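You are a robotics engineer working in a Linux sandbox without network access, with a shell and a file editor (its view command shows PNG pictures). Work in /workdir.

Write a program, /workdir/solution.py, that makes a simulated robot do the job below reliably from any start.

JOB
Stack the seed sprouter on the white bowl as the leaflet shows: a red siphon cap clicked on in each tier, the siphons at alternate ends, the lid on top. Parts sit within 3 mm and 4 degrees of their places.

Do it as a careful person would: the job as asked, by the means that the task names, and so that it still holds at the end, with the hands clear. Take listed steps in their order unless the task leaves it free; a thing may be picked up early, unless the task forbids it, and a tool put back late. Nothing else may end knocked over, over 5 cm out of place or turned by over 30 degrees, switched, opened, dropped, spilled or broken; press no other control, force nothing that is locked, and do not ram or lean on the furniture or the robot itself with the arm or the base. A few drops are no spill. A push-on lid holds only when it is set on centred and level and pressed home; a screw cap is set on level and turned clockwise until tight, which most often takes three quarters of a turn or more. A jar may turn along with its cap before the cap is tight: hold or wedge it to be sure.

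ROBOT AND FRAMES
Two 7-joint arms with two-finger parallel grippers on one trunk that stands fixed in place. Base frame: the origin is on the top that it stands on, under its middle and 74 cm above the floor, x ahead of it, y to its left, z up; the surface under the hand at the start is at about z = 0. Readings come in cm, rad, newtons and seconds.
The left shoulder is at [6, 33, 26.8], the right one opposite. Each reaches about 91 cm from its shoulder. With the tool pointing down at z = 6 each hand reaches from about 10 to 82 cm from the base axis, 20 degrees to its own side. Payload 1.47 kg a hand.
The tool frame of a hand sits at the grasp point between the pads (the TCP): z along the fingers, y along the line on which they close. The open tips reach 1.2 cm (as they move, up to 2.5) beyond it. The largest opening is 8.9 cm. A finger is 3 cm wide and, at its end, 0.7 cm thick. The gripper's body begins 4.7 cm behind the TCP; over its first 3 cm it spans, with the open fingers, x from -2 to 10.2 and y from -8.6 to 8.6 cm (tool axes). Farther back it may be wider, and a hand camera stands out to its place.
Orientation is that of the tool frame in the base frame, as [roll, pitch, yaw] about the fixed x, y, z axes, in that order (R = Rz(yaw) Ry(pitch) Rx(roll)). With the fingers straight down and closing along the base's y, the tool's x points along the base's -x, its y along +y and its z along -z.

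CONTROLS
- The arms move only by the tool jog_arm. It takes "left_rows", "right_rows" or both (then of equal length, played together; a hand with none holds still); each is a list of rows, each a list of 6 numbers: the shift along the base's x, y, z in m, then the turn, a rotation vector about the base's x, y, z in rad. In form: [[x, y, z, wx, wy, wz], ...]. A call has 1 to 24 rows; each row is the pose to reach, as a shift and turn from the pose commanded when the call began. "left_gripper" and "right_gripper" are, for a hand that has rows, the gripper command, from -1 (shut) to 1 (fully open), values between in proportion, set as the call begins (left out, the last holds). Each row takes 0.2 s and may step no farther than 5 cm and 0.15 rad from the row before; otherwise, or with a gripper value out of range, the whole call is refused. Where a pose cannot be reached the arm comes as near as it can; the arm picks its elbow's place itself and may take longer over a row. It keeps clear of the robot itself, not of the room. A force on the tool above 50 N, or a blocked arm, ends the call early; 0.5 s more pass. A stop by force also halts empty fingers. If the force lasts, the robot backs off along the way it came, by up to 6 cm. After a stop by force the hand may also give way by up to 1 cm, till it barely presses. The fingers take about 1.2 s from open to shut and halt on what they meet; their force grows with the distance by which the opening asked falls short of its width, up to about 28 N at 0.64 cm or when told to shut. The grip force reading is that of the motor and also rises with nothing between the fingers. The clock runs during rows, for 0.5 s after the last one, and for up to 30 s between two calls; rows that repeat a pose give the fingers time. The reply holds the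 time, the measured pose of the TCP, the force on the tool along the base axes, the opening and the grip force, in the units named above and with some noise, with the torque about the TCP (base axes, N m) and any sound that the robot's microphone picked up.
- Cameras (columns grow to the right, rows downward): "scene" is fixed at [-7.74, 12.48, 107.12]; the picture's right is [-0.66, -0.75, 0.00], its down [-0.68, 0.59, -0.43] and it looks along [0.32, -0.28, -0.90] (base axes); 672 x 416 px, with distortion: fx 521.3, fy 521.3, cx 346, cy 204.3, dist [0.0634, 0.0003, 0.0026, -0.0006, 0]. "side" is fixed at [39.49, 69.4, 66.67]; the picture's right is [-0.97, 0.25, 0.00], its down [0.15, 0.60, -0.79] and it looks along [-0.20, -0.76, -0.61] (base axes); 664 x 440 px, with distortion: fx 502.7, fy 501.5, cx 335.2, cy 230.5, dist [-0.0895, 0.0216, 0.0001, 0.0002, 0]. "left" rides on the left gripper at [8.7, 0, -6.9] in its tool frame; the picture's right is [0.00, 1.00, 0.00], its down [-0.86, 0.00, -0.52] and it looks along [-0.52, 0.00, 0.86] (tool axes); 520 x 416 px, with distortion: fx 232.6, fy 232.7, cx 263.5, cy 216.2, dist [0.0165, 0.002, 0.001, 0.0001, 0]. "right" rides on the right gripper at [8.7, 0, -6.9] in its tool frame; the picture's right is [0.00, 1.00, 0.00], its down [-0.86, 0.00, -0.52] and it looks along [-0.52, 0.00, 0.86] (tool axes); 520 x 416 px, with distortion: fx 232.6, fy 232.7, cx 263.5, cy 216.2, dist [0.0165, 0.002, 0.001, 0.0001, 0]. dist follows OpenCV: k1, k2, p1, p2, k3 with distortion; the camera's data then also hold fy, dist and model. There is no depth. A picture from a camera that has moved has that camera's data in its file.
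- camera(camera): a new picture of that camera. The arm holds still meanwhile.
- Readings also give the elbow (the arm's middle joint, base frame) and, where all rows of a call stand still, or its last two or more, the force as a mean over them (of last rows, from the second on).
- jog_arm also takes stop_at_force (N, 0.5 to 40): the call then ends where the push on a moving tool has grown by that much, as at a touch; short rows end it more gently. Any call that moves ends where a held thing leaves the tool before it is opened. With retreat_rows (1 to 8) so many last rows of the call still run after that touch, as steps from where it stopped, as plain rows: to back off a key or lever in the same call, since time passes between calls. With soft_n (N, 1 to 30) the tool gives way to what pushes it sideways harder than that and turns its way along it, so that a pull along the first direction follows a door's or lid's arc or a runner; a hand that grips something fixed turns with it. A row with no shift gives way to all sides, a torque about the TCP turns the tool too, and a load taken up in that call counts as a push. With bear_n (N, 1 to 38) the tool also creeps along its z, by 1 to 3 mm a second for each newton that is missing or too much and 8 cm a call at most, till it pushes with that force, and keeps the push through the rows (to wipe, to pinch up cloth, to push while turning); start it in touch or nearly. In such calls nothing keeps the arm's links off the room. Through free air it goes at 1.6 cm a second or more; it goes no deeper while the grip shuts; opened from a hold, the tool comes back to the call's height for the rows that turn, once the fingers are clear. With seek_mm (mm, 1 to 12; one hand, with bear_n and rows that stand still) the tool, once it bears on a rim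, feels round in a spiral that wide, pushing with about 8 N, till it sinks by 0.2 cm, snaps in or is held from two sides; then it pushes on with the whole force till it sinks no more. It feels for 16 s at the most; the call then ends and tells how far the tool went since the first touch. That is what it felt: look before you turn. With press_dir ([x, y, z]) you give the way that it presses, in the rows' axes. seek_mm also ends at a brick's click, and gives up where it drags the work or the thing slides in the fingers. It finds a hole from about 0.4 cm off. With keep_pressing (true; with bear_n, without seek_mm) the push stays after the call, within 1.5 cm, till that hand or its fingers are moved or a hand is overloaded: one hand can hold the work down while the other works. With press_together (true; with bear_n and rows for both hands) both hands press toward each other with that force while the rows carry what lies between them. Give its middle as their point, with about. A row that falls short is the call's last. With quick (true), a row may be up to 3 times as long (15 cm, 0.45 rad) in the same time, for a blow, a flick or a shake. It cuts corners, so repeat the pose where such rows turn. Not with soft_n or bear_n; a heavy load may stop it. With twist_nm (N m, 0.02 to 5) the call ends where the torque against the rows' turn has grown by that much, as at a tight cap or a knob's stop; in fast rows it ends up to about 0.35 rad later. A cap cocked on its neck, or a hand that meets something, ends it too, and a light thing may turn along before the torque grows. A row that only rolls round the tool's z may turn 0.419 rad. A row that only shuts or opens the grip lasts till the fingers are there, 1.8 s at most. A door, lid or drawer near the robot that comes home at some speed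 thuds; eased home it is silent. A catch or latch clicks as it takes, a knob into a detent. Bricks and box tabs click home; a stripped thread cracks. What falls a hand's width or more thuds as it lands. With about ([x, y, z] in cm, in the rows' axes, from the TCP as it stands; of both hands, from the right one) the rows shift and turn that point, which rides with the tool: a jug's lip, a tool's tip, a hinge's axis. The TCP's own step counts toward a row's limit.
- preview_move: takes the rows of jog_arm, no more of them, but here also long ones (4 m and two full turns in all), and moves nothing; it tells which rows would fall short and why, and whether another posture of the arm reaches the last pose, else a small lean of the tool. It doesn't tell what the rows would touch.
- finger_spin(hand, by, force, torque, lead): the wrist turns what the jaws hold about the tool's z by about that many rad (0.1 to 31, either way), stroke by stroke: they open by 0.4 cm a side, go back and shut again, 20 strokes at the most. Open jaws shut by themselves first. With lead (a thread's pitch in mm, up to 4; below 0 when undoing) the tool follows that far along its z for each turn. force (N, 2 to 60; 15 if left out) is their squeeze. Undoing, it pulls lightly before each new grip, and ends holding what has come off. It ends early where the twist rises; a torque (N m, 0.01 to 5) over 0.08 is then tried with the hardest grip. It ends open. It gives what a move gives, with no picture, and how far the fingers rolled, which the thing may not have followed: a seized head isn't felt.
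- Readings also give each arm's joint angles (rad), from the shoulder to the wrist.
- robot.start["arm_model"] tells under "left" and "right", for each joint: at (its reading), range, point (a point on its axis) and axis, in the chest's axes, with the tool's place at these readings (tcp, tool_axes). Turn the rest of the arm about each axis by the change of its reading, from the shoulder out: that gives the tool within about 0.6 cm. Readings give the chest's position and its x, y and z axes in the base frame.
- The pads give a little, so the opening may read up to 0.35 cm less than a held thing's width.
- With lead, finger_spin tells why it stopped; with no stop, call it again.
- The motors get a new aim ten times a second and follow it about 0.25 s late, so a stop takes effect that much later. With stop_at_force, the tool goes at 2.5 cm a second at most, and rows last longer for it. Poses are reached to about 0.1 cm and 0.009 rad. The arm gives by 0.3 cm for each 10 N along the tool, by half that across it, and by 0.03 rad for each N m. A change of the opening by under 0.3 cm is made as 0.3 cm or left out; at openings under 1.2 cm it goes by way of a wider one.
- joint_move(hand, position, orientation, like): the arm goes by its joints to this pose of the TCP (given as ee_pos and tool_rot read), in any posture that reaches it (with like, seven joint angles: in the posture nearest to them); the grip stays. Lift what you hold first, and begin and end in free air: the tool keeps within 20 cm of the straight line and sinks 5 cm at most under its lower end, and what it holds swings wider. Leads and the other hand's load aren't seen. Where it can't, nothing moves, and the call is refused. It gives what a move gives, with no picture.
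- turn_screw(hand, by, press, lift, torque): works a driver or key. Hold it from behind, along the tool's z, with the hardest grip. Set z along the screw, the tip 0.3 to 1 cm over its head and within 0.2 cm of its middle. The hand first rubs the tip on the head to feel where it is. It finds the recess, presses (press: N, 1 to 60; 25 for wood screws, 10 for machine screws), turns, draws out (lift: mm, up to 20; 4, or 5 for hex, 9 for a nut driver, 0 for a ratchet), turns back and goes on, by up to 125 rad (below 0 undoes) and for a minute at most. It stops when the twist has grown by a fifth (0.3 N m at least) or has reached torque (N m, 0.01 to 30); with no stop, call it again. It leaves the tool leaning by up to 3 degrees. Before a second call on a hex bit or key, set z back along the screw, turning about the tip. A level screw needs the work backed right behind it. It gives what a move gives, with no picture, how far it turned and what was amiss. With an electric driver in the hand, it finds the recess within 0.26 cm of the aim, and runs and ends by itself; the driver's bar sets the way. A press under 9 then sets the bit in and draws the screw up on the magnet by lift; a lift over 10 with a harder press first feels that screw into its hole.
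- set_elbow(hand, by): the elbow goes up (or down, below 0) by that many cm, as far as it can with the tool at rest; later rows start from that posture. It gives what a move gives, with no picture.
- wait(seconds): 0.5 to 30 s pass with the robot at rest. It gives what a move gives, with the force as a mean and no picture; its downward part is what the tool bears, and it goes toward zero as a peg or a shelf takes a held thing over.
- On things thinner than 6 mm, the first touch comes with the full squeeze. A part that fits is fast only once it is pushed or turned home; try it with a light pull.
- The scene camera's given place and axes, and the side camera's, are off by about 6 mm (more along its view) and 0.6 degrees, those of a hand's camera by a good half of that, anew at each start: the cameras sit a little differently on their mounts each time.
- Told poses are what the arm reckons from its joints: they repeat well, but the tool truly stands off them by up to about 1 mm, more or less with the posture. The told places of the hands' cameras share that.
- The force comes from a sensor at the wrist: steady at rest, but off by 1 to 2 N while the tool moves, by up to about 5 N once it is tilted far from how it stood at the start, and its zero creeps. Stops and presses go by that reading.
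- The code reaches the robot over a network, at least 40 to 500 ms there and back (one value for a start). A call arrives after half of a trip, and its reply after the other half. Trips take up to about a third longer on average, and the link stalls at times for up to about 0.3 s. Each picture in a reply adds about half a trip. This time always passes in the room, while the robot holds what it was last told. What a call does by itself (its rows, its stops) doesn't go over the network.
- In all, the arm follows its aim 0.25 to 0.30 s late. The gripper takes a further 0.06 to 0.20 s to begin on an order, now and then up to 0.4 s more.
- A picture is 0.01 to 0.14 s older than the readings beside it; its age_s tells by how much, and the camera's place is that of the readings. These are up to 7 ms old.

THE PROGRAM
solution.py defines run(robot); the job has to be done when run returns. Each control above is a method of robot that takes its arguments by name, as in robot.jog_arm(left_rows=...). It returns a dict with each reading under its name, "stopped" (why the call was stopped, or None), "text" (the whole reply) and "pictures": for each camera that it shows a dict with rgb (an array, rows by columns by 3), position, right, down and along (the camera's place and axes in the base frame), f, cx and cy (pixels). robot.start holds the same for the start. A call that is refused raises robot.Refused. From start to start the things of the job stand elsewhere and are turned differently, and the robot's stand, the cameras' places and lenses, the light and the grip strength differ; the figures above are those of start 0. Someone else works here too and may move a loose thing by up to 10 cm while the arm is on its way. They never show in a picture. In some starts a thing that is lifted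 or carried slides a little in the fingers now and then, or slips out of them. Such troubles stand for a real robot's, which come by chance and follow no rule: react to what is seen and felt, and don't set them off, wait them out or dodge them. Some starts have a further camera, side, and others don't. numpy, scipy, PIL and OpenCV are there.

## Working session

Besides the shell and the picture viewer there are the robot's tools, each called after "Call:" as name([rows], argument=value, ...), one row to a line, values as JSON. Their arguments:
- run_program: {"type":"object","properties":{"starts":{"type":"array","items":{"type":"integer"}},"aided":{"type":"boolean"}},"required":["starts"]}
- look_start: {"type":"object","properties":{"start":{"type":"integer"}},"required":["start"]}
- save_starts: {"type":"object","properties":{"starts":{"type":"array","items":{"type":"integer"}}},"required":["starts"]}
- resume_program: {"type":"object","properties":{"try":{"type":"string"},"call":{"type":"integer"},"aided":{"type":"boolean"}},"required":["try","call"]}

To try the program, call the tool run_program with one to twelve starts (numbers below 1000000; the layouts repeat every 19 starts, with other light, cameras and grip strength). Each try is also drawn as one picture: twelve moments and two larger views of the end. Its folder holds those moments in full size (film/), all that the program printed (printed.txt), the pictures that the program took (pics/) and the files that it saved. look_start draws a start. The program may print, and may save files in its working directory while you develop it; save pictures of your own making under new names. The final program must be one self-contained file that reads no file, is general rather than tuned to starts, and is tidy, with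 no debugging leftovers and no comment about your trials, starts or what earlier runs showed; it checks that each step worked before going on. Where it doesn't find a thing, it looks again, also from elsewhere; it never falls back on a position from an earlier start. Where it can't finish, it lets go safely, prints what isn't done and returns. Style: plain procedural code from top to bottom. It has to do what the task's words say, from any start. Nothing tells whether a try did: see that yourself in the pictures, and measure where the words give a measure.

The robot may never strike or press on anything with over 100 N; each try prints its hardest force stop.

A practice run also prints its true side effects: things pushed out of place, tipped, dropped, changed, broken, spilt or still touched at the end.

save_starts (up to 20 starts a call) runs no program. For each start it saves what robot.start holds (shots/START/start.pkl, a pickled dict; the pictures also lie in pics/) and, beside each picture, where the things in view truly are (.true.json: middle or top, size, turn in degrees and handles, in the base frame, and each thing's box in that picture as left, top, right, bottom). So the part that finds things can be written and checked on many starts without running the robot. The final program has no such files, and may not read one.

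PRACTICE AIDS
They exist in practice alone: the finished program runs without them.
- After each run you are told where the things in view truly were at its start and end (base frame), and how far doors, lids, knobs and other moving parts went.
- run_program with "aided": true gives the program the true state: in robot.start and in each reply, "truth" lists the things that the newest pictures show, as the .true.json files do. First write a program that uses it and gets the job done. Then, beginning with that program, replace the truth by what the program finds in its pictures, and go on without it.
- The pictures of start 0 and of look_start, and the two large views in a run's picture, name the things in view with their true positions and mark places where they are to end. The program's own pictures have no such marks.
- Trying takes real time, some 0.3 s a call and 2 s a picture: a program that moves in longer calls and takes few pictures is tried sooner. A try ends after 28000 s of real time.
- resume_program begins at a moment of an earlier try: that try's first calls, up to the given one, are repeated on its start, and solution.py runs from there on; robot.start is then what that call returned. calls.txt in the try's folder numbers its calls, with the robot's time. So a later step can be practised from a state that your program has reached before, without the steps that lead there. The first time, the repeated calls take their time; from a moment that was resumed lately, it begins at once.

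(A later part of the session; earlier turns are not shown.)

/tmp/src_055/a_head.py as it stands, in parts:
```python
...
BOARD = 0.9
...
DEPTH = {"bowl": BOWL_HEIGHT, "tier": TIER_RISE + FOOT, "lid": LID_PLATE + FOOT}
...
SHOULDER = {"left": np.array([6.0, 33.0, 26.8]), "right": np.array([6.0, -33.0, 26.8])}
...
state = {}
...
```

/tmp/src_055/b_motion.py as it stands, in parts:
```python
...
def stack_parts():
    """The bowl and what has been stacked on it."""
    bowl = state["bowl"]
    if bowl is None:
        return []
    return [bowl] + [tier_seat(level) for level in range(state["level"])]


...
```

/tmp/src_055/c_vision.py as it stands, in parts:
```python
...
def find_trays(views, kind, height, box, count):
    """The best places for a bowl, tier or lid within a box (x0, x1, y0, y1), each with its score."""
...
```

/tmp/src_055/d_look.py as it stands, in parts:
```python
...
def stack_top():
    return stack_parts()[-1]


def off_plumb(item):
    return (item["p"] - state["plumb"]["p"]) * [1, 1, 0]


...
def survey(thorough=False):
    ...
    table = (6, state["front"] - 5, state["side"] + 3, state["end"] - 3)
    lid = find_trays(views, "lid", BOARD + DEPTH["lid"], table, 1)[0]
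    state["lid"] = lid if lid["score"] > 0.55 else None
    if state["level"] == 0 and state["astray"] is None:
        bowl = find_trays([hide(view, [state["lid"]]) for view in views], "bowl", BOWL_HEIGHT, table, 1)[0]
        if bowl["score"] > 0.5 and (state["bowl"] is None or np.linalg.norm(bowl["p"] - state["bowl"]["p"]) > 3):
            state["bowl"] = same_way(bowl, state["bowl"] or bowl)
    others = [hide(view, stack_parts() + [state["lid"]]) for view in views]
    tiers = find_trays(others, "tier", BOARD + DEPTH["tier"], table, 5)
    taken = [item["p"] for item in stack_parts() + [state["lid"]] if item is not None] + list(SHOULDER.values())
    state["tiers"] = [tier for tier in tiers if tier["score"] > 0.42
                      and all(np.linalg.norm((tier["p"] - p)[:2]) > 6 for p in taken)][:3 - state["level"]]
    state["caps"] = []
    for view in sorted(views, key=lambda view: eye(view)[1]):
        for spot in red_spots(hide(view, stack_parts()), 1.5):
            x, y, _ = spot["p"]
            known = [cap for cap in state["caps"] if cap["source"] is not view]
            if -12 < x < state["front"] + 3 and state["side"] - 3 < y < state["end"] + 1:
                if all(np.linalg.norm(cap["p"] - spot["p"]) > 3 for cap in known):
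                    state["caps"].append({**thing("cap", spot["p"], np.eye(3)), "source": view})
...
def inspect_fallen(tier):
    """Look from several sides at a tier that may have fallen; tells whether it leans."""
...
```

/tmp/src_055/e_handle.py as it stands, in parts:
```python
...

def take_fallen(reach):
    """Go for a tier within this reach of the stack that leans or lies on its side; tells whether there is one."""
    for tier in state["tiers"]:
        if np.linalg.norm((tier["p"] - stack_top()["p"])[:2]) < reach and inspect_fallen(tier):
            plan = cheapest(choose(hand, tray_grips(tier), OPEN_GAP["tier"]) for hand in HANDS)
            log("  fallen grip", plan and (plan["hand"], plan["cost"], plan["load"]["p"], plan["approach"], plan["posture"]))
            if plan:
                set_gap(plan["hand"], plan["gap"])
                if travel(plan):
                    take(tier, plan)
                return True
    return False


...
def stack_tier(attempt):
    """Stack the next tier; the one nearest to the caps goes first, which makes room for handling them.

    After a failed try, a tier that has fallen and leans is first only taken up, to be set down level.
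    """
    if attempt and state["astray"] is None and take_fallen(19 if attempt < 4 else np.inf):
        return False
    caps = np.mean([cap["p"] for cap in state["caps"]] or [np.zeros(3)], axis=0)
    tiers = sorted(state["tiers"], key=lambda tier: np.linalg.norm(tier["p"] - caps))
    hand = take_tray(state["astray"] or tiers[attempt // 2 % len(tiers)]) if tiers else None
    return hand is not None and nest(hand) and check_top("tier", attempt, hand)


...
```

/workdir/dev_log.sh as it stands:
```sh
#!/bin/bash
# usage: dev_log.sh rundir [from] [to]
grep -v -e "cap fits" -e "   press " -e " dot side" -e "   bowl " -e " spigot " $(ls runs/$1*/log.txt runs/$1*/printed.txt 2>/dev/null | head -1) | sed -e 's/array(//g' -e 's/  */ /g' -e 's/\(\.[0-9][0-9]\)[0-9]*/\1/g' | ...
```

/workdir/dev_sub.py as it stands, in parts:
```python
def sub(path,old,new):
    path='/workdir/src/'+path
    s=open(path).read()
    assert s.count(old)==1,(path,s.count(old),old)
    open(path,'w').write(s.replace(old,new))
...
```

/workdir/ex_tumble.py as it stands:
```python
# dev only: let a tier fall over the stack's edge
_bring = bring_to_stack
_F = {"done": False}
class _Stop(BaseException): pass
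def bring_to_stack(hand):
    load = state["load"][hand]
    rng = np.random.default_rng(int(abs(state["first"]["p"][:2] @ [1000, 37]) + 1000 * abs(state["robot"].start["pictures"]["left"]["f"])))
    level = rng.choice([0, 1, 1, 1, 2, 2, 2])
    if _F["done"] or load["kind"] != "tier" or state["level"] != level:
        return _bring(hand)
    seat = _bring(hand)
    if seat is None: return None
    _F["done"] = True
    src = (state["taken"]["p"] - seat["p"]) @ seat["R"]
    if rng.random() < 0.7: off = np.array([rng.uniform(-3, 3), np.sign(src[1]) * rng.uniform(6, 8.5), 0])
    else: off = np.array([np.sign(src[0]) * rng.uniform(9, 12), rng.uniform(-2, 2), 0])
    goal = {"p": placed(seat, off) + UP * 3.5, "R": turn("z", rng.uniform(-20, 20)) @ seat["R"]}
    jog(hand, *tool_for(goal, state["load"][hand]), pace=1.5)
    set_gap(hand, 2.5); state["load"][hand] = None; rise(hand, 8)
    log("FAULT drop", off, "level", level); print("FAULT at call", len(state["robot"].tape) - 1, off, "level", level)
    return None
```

Call:
run_program(starts=[2,3,4,6,8,13,14,15,16,17])

```text
start 2: the program ran to its end; ended at 850 s after 574 calls; force stops 0; side effects: none; picture: runs/055_start2/film.png
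truly, at the start (base frame, cm): drip bowl middle [40.4, -4.9, 2.4], turned 72.0 degrees; sprouting tier middle [36.6, 13.7, 2.9], turned 0.0 degrees; sprouting tier middle [32.2, 28.8, 2.9], turned 46.0 degrees; sprouting tier middle [39.9, -22.8, 2.9], turned 0.0 degrees; sprouter lid middle [43.1, -39.7, 2.4], turned 108.0 degrees; siphon cap middle [29.3, -24.1, 1.8], turned 12.0 degrees; siphon cap middle [28.1, -32.3, 1.8], turned -153.0 degrees; siphon cap middle [22.8, -35.8, 1.1], turned -156.0 degrees; siphon board middle [36.9, -29.4, 0.5], turned -90.0 degrees; sprouter leaflet middle [62.0, -8.0, 13.3], turned -88.0 degrees; tray board middle [36.6, 20.3, 0.5], turned -90.0 degrees
truly, at the end (base frame, cm): drip bowl middle [40.4, -4.9, 2.4], turned 72.0 degrees; sprouting tier middle [40.3, -5.0, 9.6], turned -108.0 degrees; sprouting tier middle [46.7, 4.7, 7.8], turned 89.0 degrees; sprouting tier middle [40.3, -4.9, 6.2], turned 72.0 degrees; sprouter lid middle [43.1, -39.7, 2.4], turned 108.0 degrees; siphon cap middle [29.3, -23.9, 1.7], turned 103.0 degrees; siphon cap middle [28.2, -32.5, 1.7], turned -64.0 degrees; siphon cap middle [22.8, -35.8, 1.1], turned -156.0 degrees; siphon board middle [36.9, -29.4, 0.5], turned -90.0 degrees; tray board middle [36.6, 20.3, 0.5], turned -90.0 degrees
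FAULT at call 152 [ 9.88 -0.61  0.  ] level 2
Not done: tier 3, the cap of tier 3, the lid.
cpu 25.3

start 3: the program ran to its end; ended at 544 s after 361 calls; force stops 0; side effects: none; picture: runs/055_start3/film.png
truly, at the start (base frame, cm): drip bowl middle [38.8, -7.0, 2.4], turned -170.0 degrees; sprouting tier middle [34.8, 10.2, 2.9], turned -8.0 degrees; sprouting tier middle [36.9, 30.9, 2.9], turned -105.0 degrees; sprouting tier middle [39.9, -22.8, 2.9], turned 0.0 degrees; sprouter lid middle [43.2, -41.3, 2.4], turned -57.0 degrees; siphon cap middle [29.0, -20.4, 1.8], turned 62.0 degrees; siphon cap middle [27.7, -29.4, 2.0], turned -90.0 degrees; siphon cap middle [20.6, -35.3, 0.9], turned 68.0 degrees; sprouter leaflet middle [62.8, -2.1, 13.3], turned -90.0 degrees; siphon board middle [36.9, -29.4, 0.5], turned -90.0 degrees; tray board middle [37.8, 19.9, 0.5], turned -93.0 degrees
truly, at the end (base frame, cm): drip bowl middle [29.2, -6.5, 2.4], turned -170.0 degrees; sprouting tier middle [29.2, -6.6, 9.6], turned 10.0 degrees; sprouting tier middle [29.2, -6.6, 13.0], turned -170.0 degrees; sprouting tier middle [29.2, -6.6, 6.2], turned -170.0 degrees; sprouter lid middle [29.1, -6.7, 15.9], turned 10.0 degrees; siphon cap middle [29.1, -20.5, 1.7], turned -25.0 degrees; siphon cap middle [27.7, -29.4, 2.0], turned -90.0 degrees; siphon cap middle [20.6, -35.3, 0.9], turned 68.0 degrees; siphon board middle [36.9, -29.4, 0.5], turned -90.0 degrees; tray board middle [37.8, 19.9, 0.5], turned -93.0 degrees
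FAULT at call 221 [ 2.13 -7.9   0.  ] level 2
The sprouter is stacked.
cpu 21.8

start 4: the program ran to its end; ended at 534 s after 317 calls; force stops 0; side effects: none; picture: runs/055_start4/film.png
truly, at the start (base frame, cm): drip bowl middle [33.4, 5.2, 2.4], turned 113.0 degrees; sprouting tier middle [37.0, 22.6, 2.9], turned -2.0 degrees; sprouting tier middle [41.7, 40.7, 2.9], turned 73.0 degrees; sprouting tier middle [39.9, -12.8, 2.9], turned 0.0 degrees; sprouter lid middle [42.6, -28.3, 2.4], turned -82.0 degrees; siphon cap middle [27.6, -9.3, 1.8], turned -87.0 degrees; siphon cap middle [29.5, -17.8, 1.8], turned -26.0 degrees; siphon cap middle [23.1, -21.6, 1.1], turned -171.0 degrees; siphon board middle [36.9, -19.4, 0.5], turned -90.0 degrees; tray board middle [37.3, 29.2, 0.5], turned -92.0 degrees; sprouter leaflet middle [62.5, 13.1, 13.3], turned -92.0 degrees
truly, at the end (base frame, cm): drip bowl middle [33.4, 5.2, 2.4], turned 113.0 degrees; sprouting tier middle [33.5, 5.2, 9.6], turned -67.0 degrees; sprouting tier middle [33.5, 5.2, 13.0], turned 113.0 degrees; sprouting tier middle [33.4, 5.2, 6.2], turned 113.0 degrees; sprouter lid middle [33.5, 5.2, 15.9], turned -68.0 degrees; siphon cap middle [27.8, -9.3, 1.7], turned -2.0 degrees; siphon cap middle [29.5, -17.7, 1.7], turned 61.0 degrees; siphon cap middle [23.1, -21.6, 1.1], turned -171.0 degrees; tray board middle [37.3, 29.2, 0.5], turned -92.0 degrees; siphon board middle [36.9, -19.4, 0.5], turned -90.0 degrees; sprouter leaflet middle [62.5, 13.1, 13.3], turned -92.0 degrees
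FAULT at call 95 [-10.49   1.     0.  ] level 0
The sprouter is stacked.
cpu 9.1

start 6: the program ran to its end; ended at 467 s after 282 calls; force stops 0; side effects: none; picture: runs/055_start6/film.png
truly, at the start (base frame, cm): drip bowl middle [33.2, -3.4, 2.4], turned -72.0 degrees; sprouting tier middle [32.0, 18.6, 2.9], turned 10.0 degrees; sprouting tier middle [33.2, 30.3, 2.9], turned 10.0 degrees; sprouting tier middle [39.0, -22.3, 2.9], turned 6.0 degrees; sprouter lid middle [38.7, -42.0, 2.3], turned -16.0 degrees; siphon cap middle [28.9, -23.3, 1.8], turned 41.0 degrees; siphon cap middle [28.0, -29.0, 1.8], turned 22.0 degrees; siphon cap middle [19.5, -39.4, 0.9], turned -34.0 degrees; siphon board middle [36.6, -29.2, 0.5], turned -84.0 degrees; sprouter leaflet middle [62.2, -0.7, 13.3], turned -93.0 degrees; tray board middle [34.4, 23.8, 0.5], turned -80.0 degrees
truly, at the end (base frame, cm): drip bowl middle [33.2, -3.4, 2.4], turned -73.0 degrees; sprouting tier middle [33.3, -3.5, 13.0], turned -72.0 degrees; sprouting tier middle [33.3, -3.5, 9.6], turned 108.0 degrees; sprouting tier middle [33.3, -3.5, 6.2], turned -72.0 degrees; sprouter lid middle [33.3, -3.5, 15.9], turned 107.0 degrees; siphon cap middle [29.1, -23.2, 1.7], turned 36.0 degrees; siphon cap middle [28.2, -28.9, 1.7], turned 18.0 degrees; siphon cap middle [19.5, -39.4, 0.9], turned -34.0 degrees; siphon board middle [36.6, -29.2, 0.5], turned -84.0 degrees; tray board middle [34.4, 23.8, 0.5], turned -80.0 degrees
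FAULT at call 121 [11.76 -1.23  0.  ] level 1
The sprouter is stacked.
cpu 13.1

start 8: the program ran to its end; ended at 714 s after 443 calls; force stops 0; side effects: none; picture: runs/055_start8/film.png
truly, at the start (base frame, cm): drip bowl middle [26.4, 11.2, 2.4], turned -37.0 degrees; sprouting tier middle [26.9, 28.0, 2.9], turned 0.0 degrees; sprouting tier middle [30.4, 46.3, 2.9], turned -162.0 degrees; sprouting tier middle [30.0, -7.1, 2.9], turned 0.0 degrees; sprouter lid middle [29.6, -23.4, 2.4], turned -55.0 degrees; siphon cap middle [19.3, -1.8, 1.8], turned 57.0 degrees; siphon cap middle [17.8, -13.7, 2.0], turned -90.0 degrees; siphon cap middle [10.7, -23.7, 0.9], turned 44.0 degrees; sprouter leaflet middle [51.0, 11.7, 13.3], turned -92.0 degrees; siphon board middle [27.0, -13.7, 0.5], turned -90.0 degrees; tray board middle [26.9, 34.6, 0.5], turned -90.0 degrees
truly, at the end (base frame, cm): drip bowl middle [26.4, 11.2, 2.4], turned -37.0 degrees; sprouting tier middle [26.5, 11.2, 6.2], turned -37.0 degrees; sprouting tier middle [26.5, 11.1, 13.0], turned -36.0 degrees; sprouting tier middle [26.5, 11.1, 9.6], turned 143.0 degrees; sprouter lid middle [26.5, 11.0, 15.9], turned -36.0 degrees; siphon cap middle [19.4, -1.9, 1.7], turned -32.0 degrees; siphon cap middle [17.8, -13.7, 2.0], turned -90.0 degrees; siphon cap middle [10.7, -23.7, 0.9], turned 44.0 degrees; tray board middle [26.9, 34.6, 0.5], turned -90.0 degrees; sprouter leaflet middle [51.0, 11.7, 13.3], turned -92.0 degrees; siphon board middle [27.0, -13.7, 0.5], turned -90.0 degrees
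FAULT at call 122 [ 9.36 -0.88  0.  ] level 0
The sprouter is stacked.
cpu 24.9

start 13: the program ran to its end; ended at 435 s after 283 calls; force stops 0; side effects: none; picture: runs/055_start13/film.png
truly, at the start (base frame, cm): drip bowl middle [35.5, 3.7, 2.4], turned 23.0 degrees; sprouting tier middle [39.8, 21.6, 2.9], turned 11.0 degrees; sprouting tier middle [36.2, 37.7, 2.9], turned 125.0 degrees; sprouting tier middle [41.8, -13.5, 2.9], turned -170.0 degrees; sprouter lid middle [42.1, -28.8, 2.4], turned -86.0 degrees; siphon cap middle [27.7, -13.4, 2.0], turned -90.0 degrees; siphon cap middle [30.7, -21.8, 1.8], turned -136.0 degrees; siphon cap middle [20.8, -25.8, 0.9], turned 70.0 degrees; sprouter leaflet middle [62.4, 0.5, 13.3], turned -87.0 degrees; tray board middle [38.5, 28.1, 0.5], turned -79.0 degrees; siphon board middle [36.9, -19.4, 0.5], turned -90.0 degrees
truly, at the end (base frame, cm): drip bowl middle [35.5, 3.7, 2.4], turned 23.0 degrees; sprouting tier middle [35.6, 3.8, 9.6], turned -157.0 degrees; sprouting tier middle [35.6, 3.8, 13.0], turned 23.0 degrees; sprouting tier middle [35.6, 3.8, 6.2], turned 23.0 degrees; sprouter lid middle [35.7, 3.8, 15.9], turned 23.0 degrees; siphon cap middle [27.7, -13.4, 2.0], turned -90.0 degrees; siphon cap middle [30.9, -21.9, 1.7], turned -48.0 degrees; siphon cap middle [20.8, -25.8, 0.9], turned 70.0 degrees; tray board middle [38.5, 28.1, 0.5], turned -79.0 degrees; siphon board middle [36.9, -19.4, 0.5], turned -90.0 degrees
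FAULT at call 90 [-9.78 -0.39  0.  ] level 0
The sprouter is stacked.
cpu 8.2

start 14: the program ran to its end; ended at 454 s after 304 calls; force stops 0; side effects: none; picture: runs/055_start14/film.png
truly, at the start (base frame, cm): drip bowl middle [27.2, -4.8, 2.4], turned 41.0 degrees; sprouting tier middle [33.1, 12.8, 2.9], turned -3.0 degrees; sprouting tier middle [31.9, 30.9, 2.9], turned 8.0 degrees; sprouting tier middle [36.6, -23.0, 2.9], turned 94.0 degrees; sprouter lid middle [39.6, -42.8, 2.3], turned 134.0 degrees; siphon cap middle [25.2, -24.3, 1.8], turned -7.0 degrees; siphon cap middle [22.7, -29.4, 2.0], turned -90.0 degrees; siphon cap middle [24.2, -37.5, 1.8], turned 52.0 degrees; sprouter leaflet middle [56.0, -4.6, 13.3], turned -90.0 degrees; tray board middle [33.5, 19.3, 0.5], turned -93.0 degrees; siphon board middle [31.9, -29.4, 0.5], turned -90.0 degrees
truly, at the end (base frame, cm): drip bowl middle [27.2, -4.8, 2.4], turned 40.0 degrees; sprouting tier middle [27.2, -4.9, 13.0], turned 41.0 degrees; sprouting tier middle [27.2, -4.9, 9.6], turned -139.0 degrees; sprouting tier middle [27.2, -4.9, 6.2], turned 40.0 degrees; sprouter lid middle [27.3, -4.8, 15.9], turned -139.0 degrees; siphon cap middle [25.3, -24.1, 1.7], turned 57.0 degrees; siphon cap middle [22.7, -29.4, 2.0], turned -90.0 degrees; siphon cap middle [24.3, -37.4, 1.7], turned 18.0 degrees; siphon board middle [31.9, -29.4, 0.5], turned -90.0 degrees; tray board middle [33.5, 19.3, 0.5], turned -93.0 degrees; sprouter leaflet middle [56.0, -4.6, 13.3], turned -90.0 degrees
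FAULT at call 161 [-1.44 -7.25  0.  ] level 1
The sprouter is stacked.
cpu 13.7

start 15: the program ran to its end; ended at 486 s after 306 calls; force stops 0; side effects: none; picture: runs/055_start15/film.png
truly, at the start (base frame, cm): drip bowl middle [29.4, 4.6, 2.4], turned -94.0 degrees; sprouting tier middle [27.5, 20.8, 2.9], turned -177.0 degrees; sprouting tier middle [27.9, 41.4, 2.9], turned 46.0 degrees; sprouting tier middle [34.1, -13.6, 2.9], turned -7.0 degrees; sprouter lid middle [34.5, -29.4, 2.4], turned -30.0 degrees; siphon cap middle [23.0, -7.8, 1.8], turned -33.0 degrees; siphon cap middle [22.9, -15.8, 1.8], turned -128.0 degrees; siphon cap middle [17.1, -21.2, 0.9], turned -83.0 degrees; sprouter leaflet middle [57.8, 3.6, 13.3], turned -89.0 degrees; tray board middle [29.9, 31.1, 0.5], turned -88.0 degrees; siphon board middle [30.4, -19.8, 0.5], turned -97.0 degrees
truly, at the end (base frame, cm): drip bowl middle [29.4, 4.6, 2.4], turned -94.0 degrees; sprouting tier middle [29.4, 4.6, 9.6], turned 86.0 degrees; sprouting tier middle [29.4, 4.6, 13.0], turned -93.0 degrees; sprouting tier middle [29.5, 4.6, 6.2], turned -94.0 degrees; sprouter lid middle [29.4, 4.6, 15.9], turned 86.0 degrees; siphon cap middle [23.1, -7.6, 1.7], turned 53.0 degrees; siphon cap middle [23.1, -15.9, 1.7], turned -43.0 degrees; siphon cap middle [17.1, -21.2, 0.9], turned -83.0 degrees; tray board middle [29.9, 31.1, 0.5], turned -88.0 degrees; siphon board middle [30.4, -19.8, 0.5], turned -97.0 degrees
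FAULT at call 137 [2.18 6.62 0.  ] level 1
The sprouter is stacked.
cpu 12.2

start 16: the program ran to its end; ended at 376 s after 266 calls; force stops 0; side effects: none; picture: runs/055_start16/film.png
truly, at the start (base frame, cm): drip bowl middle [35.8, -2.3, 2.4], turned -109.0 degrees; sprouting tier middle [39.3, 16.0, 2.9], turned -1.0 degrees; sprouting tier middle [41.8, 34.0, 2.9], turned 63.0 degrees; sprouting tier middle [41.0, -20.0, 2.9], turned -2.0 degrees; sprouter lid middle [42.7, -37.4, 2.4], turned -151.0 degrees; siphon cap middle [29.0, -14.1, 1.8], turned -174.0 degrees; siphon cap middle [28.6, -26.2, 2.0], turned -92.0 degrees; siphon cap middle [28.5, -30.2, 1.8], turned -5.0 degrees; sprouter leaflet middle [61.9, -0.8, 13.3], turned -90.0 degrees; siphon board middle [37.8, -26.5, 0.5], turned -92.0 degrees; tray board middle [39.4, 22.6, 0.5], turned -91.0 degrees
truly, at the end (base frame, cm): drip bowl middle [35.8, -2.3, 2.4], turned -109.0 degrees; sprouting tier middle [35.8, -2.3, 9.6], turned 71.0 degrees; sprouting tier middle [35.8, -2.4, 13.0], turned -109.0 degrees; sprouting tier middle [35.8, -2.3, 6.2], turned -109.0 degrees; sprouter lid middle [35.8, -2.4, 15.9], turned -109.0 degrees; siphon cap middle [29.0, -14.2, 1.7], turned -84.0 degrees; siphon cap middle [28.6, -26.2, 2.0], turned -92.0 degrees; siphon cap middle [28.5, -30.4, 1.7], turned -96.0 degrees; siphon board middle [37.8, -26.5, 0.5], turned -92.0 degrees; tray board middle [39.4, 22.6, 0.5], turned -91.0 degrees
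FAULT at call 116 [-1.35  8.47  0.  ] level 1
The sprouter is stacked.
cpu 12.4

start 17: the program ran to its end; ended at 527 s after 305 calls; force stops 0; side effects: none; picture: runs/055_start17/film.png
truly, at the start (base frame, cm): drip bowl middle [34.1, 2.1, 2.4], turned -145.0 degrees; sprouting tier middle [32.4, 21.4, 2.9], turned 160.0 degrees; sprouting tier middle [38.2, 36.2, 2.9], turned -11.0 degrees; sprouting tier middle [35.2, -16.6, 2.9], turned 0.0 degrees; sprouter lid middle [35.7, -32.5, 2.4], turned 146.0 degrees; siphon cap middle [23.2, -11.9, 1.8], turned 41.0 degrees; siphon cap middle [23.0, -23.3, 2.0], turned -90.0 degrees; siphon cap middle [15.0, -27.2, 0.9], turned -174.0 degrees; sprouter leaflet middle [57.5, 4.8, 13.3], turned -90.0 degrees; tray board middle [32.5, 25.8, 0.5], turned -97.0 degrees; siphon board middle [32.2, -23.3, 0.5], turned -90.0 degrees
truly, at the end (base frame, cm): drip bowl middle [34.1, 2.1, 2.4], turned -145.0 degrees; sprouting tier middle [34.1, 2.1, 6.2], turned -145.0 degrees; sprouting tier middle [34.1, 2.2, 13.0], turned -145.0 degrees; sprouting tier middle [34.1, 2.1, 9.6], turned 35.0 degrees; sprouter lid middle [34.0, 2.2, 15.9], turned -144.0 degrees; siphon cap middle [24.5, -15.5, 1.7], turned -14.0 degrees; siphon cap middle [23.0, -23.3, 2.0], turned -90.0 degrees; siphon cap middle [15.0, -27.2, 0.9], turned -174.0 degrees; tray board middle [32.5, 25.8, 0.5], turned -97.0 degrees; siphon board middle [32.2, -23.3, 0.5], turned -90.0 degrees
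FAULT at call 83 [10.72 -1.11  0.  ] level 0
The sprouter is stacked.
cpu 15.8
```

```bash
cd /workdir && for s in 2 3 4 6 8 13 14 15 16 17; do echo "== $s"; W=190 ./dev_log.sh 055_start$s | grep -e FAULT -e fallen -e "NO PATH" -e REFUSED -e UNSETT -e "STEP stack_tier [1-9]" | head -14; done
```

```text
== 2
[152 227s] FAULT drop [ 9.88 -0.61 0. ] level 2
[197 294s] STEP stack_tier 1 level 2
[240 357s] STEP stack_tier 2 level 2
[283 421s] STEP stack_tier 3 level 2
[321 479s] STEP stack_tier 4 level 2
[364 540s] STEP stack_tier 5 level 2
[407 603s] STEP stack_tier 6 level 2
[450 666s] STEP stack_tier 7 level 2
[488 725s] STEP stack_tier 8 level 2
[531 788s] STEP stack_tier 9 level 2
== 3
[130 197s] STEP stack_tier 1 level 1
[143 212s] fallen 4 ([35.05, 10.71, 4.89]), 170.62, 'tilt', 0.10, 'found', 0.98, 0.02, [35.06, 10.71, 2.89]))
[221 324s] FAULT drop [ 2.13 -7.9 0. ] level 2
[233 342s] STEP stack_tier 1 level 2
[246 358s] fallen 4 ([27.5 , 3.72, 5.98]), -169.58, 'tilt', 63.89, 'found', 0.79, 0.04, [27.82, 1.95, 5.1 ]))
[246 358s] fallen grip ('right', 21.58, [-1.24, -7.36, 0.36]), [-0.14, 0.79, 1. ]), [ 1.25, 0.78, -0.11, 1.25, -0.28, 1.69, -0.55]))
[272 411s] STEP stack_tier 2 level 2
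[285 426s] fallen 4 ([34.84, 10.21, 4.85]), 172.09, 'tilt', 0.17, 'found', 0.99, 0.02, [34.84, 10.22, 2.85]))
== 4
[95 158s] FAULT drop [-10.49 1. 0. ] level 0
[110 183s] STEP stack_tier 1 level 0
[231 384s] STEP stack_tier 1 level 2
== 6
[121 198s] FAULT drop [11.76 -1.23 0. ] level 1
[134 217s] STEP stack_tier 1 level 1
[147 235s] fallen 4 ([30.21, 10.27, 8.16]), 107.72, 'tilt', 37.10, 'found', 0.86, 0.02, [30.57, 9.11, 6.56]))
[147 235s] fallen grip ('right', 0.23, [2. , 4.86, 0.45]), [-0.23, 0.72, 1. ]), [ 1.4 , 0.58, -0.08, 1.47, -0.28, 1.66, -0.5 ]))
[175 294s] STEP stack_tier 2 level 1
== 8
[122 185s] FAULT drop [ 9.36 -0.88 0. ] level 0
[140 214s] STEP stack_tier 1 level 0
[165 254s] fallen 4 ([26.85, 28.01, 4.88]), -179.88, 'tilt', 0.45, 'found', 0.99, 0.02, [26.86, 28.02, 2.88]))
[177 273s] fallen 4 ([35.29, 4.51, 7.23]), -25.37, 'tilt', 31.21, 'found', 0.95, 0.01, [34.46, 5.13, 5.51]))
[177 273s] fallen grip ('left', 1.75, [ 4. , -4.86, 0.45]), [ 0.49, -0.36, 1. ]), [0.82, 0.39, 0.02, 1.71, 0.1 , 1.57, 0.34]))
[218 353s] STEP stack_tier 2 level 0
[244 395s] fallen 4 ([26.9 , 28.01, 4.77]), -0.07, 'tilt', 0.27, 'found', 0.95, 0.03, [26.89, 28.02, 2.77]))
[256 413s] fallen 4 ([30.07, -7.11, 4.8 ]), 179.91, 'tilt', 0.16, 'found', 0.99, 0.02, [30.07, -7.11, 2.8 ]))
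== 13
[90 136s] FAULT drop [-9.78 -0.39 0. ] level 0
[109 164s] STEP stack_tier 1 level 0
== 14
[135 195s] STEP stack_tier 1 level 1
[161 238s] FAULT drop [-1.44 -7.25 0. ] level 1
[178 259s] STEP stack_tier 2 level 1
[191 276s] fallen 4 ([20.54, 3.23, 4.41]), 40.57, 'tilt', 4.64, 'found', 0.97, 0.02, [20.67, 3.33, 2.42]))
== 15
[137 217s] FAULT drop [2.18 6.62 0. ] level 1
[152 240s] STEP stack_tier 1 level 1
[175 272s] fallen 4 ([19.34, 7.87, 3.97]), 83.55, 'tilt', 0.52, 'found', 1.0, 0.02, [19.32, 7.88, 1.97]))
== 16
[116 170s] FAULT drop [-1.35 8.47 0. ] level 1
[135 192s] STEP stack_tier 1 level 1
[154 214s] fallen 4 ([26.13, 1.54, 3.93]), -106.71, 'tilt', 0.59, 'found', 1.0, 0.02, [26.12, 1.56, 1.93]))
== 17
[83 144s] FAULT drop [10.72 -1.11 0. ] level 0
[95 164s] STEP stack_tier 1 level 0
[109 184s] fallen 4 ([23.79, -5.33, 6.78]), -116.05, 'tilt', 24.11, 'found', 0.99, 0.02, [24.45, -4.84, 4.95]))
[109 184s] fallen grip ('left', 0.52, [2. , 4.86, 0.45]), [-0.36, -0.27, 1. ]), [ 1.41, 0.15, -0.12, 2.09, -0.43, 1.09, -0.54]))
[140 251s] STEP stack_tier 2 level 0
[156 276s] fallen 4 ([ 35.24, -16.7 , 4.88]), -179.69, 'tilt', 0.59, 'found', 0.98, 0.02, [ 35.23, -16.68, 2.88]))
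```

```bash
cd /workdir && W=200 ./dev_log.sh 055_start2 150 300
```

```text
[152 227s] FAULT drop [ 9.88 -0.61 0. ] level 2
[157 235s] on stack tier [-0.14 0.01 -3.29] yaw -0.53 tilt 0.43 found 0.9 0.05 
[157 235s] stack [40.35 -5.01 11.58] -108.1 shift [-0.04 -0.14 0.02] found 0.9 0.03 tilt 0.01 
[164 244s] survey ('lid', [ 43.2, -39.7, 1.8]), 0.99) ('tier', [ 43.2, -39.3, 4.9]), 0.66) ('tier', [39.6, -6.1, 4.9]), 0.43) ('tier', [ 6. , -32.5, 4.9]), 0.4) ('tier', [49.6, 8.7, 4.9]), 0.39) ('tie
[197 294s] survey ('lid', [ 43.2, -39.7, 1.8]), 0.99) ('tier', [ 42.8, -39.7, 4.9]), 0.55) ('tier', [40. , -6.1, 4.9]), 0.45) ('tier', [ 55.6, -24.1, 4.9]), 0.39) ('tier', [50. , 8.3, 4.9]), 0.36) ('t
[197 294s] STEP stack_tier 1 level 2
[201 300s] on stack tier [ 0.01 0.01 -3.33] yaw -0.01 tilt 0.43 found 0.9 0.05 
[201 300s] stack [40.35 -5.01 11.57] -108.12 shift [-0. 0.01 -0.01] found 0.9 0.03 tilt 0.01 
[207 306s] survey ('lid', [ 43.2, -39.7, 1.8]), 0.99) ('tier', [ 43.2, -39.3, 4.9]), 0.66) ('tier', [39.6, -6.5, 4.9]), 0.44) ('tier', [44. , 3.9, 4.9]), 0.4) ('tier', [ 6. , -32.5, 4.9]), 0.4) ('tier
[240 357s] survey ('lid', [ 43.2, -39.7, 1.8]), 0.99) ('tier', [ 42.8, -39.7, 4.9]), 0.58) ('tier', [40. , -6.1, 4.9]), 0.44) ('tier', [ 58. , -26.9, 4.9]), 0.38) ('tier', [50. , 8.3, 4.9]), 0.36) ('t
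[240 357s] STEP stack_tier 2 level 2
[244 362s] on stack tier [-0.01 0.03 -3.32] yaw -0.02 tilt 0.28 found 0.9 0.05 
[244 362s] stack [40.32 -5.01 11.57] -108.15 shift [-0.02 -0.01 -0. ] found 0.9 0.03 tilt 0.01 
[250 369s] survey ('lid', [ 43.2, -39.7, 1.8]), 0.99) ('tier', [ 43.2, -39.3, 4.9]), 0.66) ('tier', [43.6, 3.1, 4.9]), 0.42) ('tier', [ 6. , -32.5, 4.9]), 0.39) ('tier', [ 55.2, -24.1, 4.9]), 0.38) ('
[283 421s] survey ('lid', [ 43.2, -39.7, 1.8]), 0.99) ('tier', [ 42.8, -39.7, 4.9]), 0.57) ('tier', [40. , -6.5, 4.9]), 0.44) ('tier', [ 55.6, -24.1, 4.9]), 0.38) ('tier', [44.4, 3.9, 4.9]), 0.38) ('t
[283 421s] STEP stack_tier 3 level 2
[287 427s] on stack tier [-0.01 -0.02 -3.38] yaw -0.0 tilt 0.44 found 0.9 0.05 
[287 427s] stack [40.34 -5.04 11.58] -108.17 shift [ 0.02 -0.02 0.01] found 0.9 0.03 tilt 0.01 
```

```bash
cd /workdir && cat > /tmp/e.py <<'E'
from dev_sub import sub
sub('d_look.py','''    tiers = find_trays(others, "tier", BOARD + DEPTH["tier"], table, 5)
    taken = [item["p"] for item in stack_parts() + [state["lid"]] if item is not None] + list(SHOULDER.values())
    state["tiers"] = [tier for tier in tiers if tier["score"] > 0.42
''','''    tiers = find_trays(others, "tier", BOARD + DEPTH["tier"], table, 7)
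    taken = [item["p"] for item in stack_parts() + [state["lid"]] if item is not None] + list(SHOULDER.values())
    # A tier that leans on the stack shows poorly from above.
    state["tiers"] = [tier for tier in tiers if tier["score"] > (0.3 if thorough and by_stack(tier) else 0.42)
''')
sub('d_look.py','''def off_plumb(item):''','''def by_stack(item):
    return state["bowl"] is not None and np.linalg.norm((item["p"] - state["bowl"]["p"])[:2]) < 19


def off_plumb(item):''')
sub('e_handle.py','''def take_fallen(reach):
    """Go for a tier within this reach of the stack that leans or lies on its side; tells whether there is one."""
    for tier in state["tiers"]:
        if np.linalg.norm((tier["p"] - stack_top()["p"])[:2]) < reach and inspect_fallen(tier):''','''def take_fallen(tiers):
    """Go for one of these tiers that leans or lies on its side; tells whether there is one."""
    for tier in tiers:
        if inspect_fallen(tier):''')
sub('e_handle.py','''    if attempt and state["astray"] is None and take_fallen(19 if attempt < 4 else np.inf):
''','''    if attempt and not state["astray"] and take_fallen([t for t in state["tiers"] if by_stack(t) or attempt > 3]):
''')
E
PYTHONPATH=.:$PYTHONPATH python /tmp/e.py && sed -i 's/level = rng.choice(\[0, 1, 1, 1, 2, 2, 2\])/level = rng.choice([2, 2, 2, 1, 2, 2, 2])/' ex_tumble.py && python build.py dev ex_tumble.py ex_nocaps.py
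```

```text
dev 2266 lines
```

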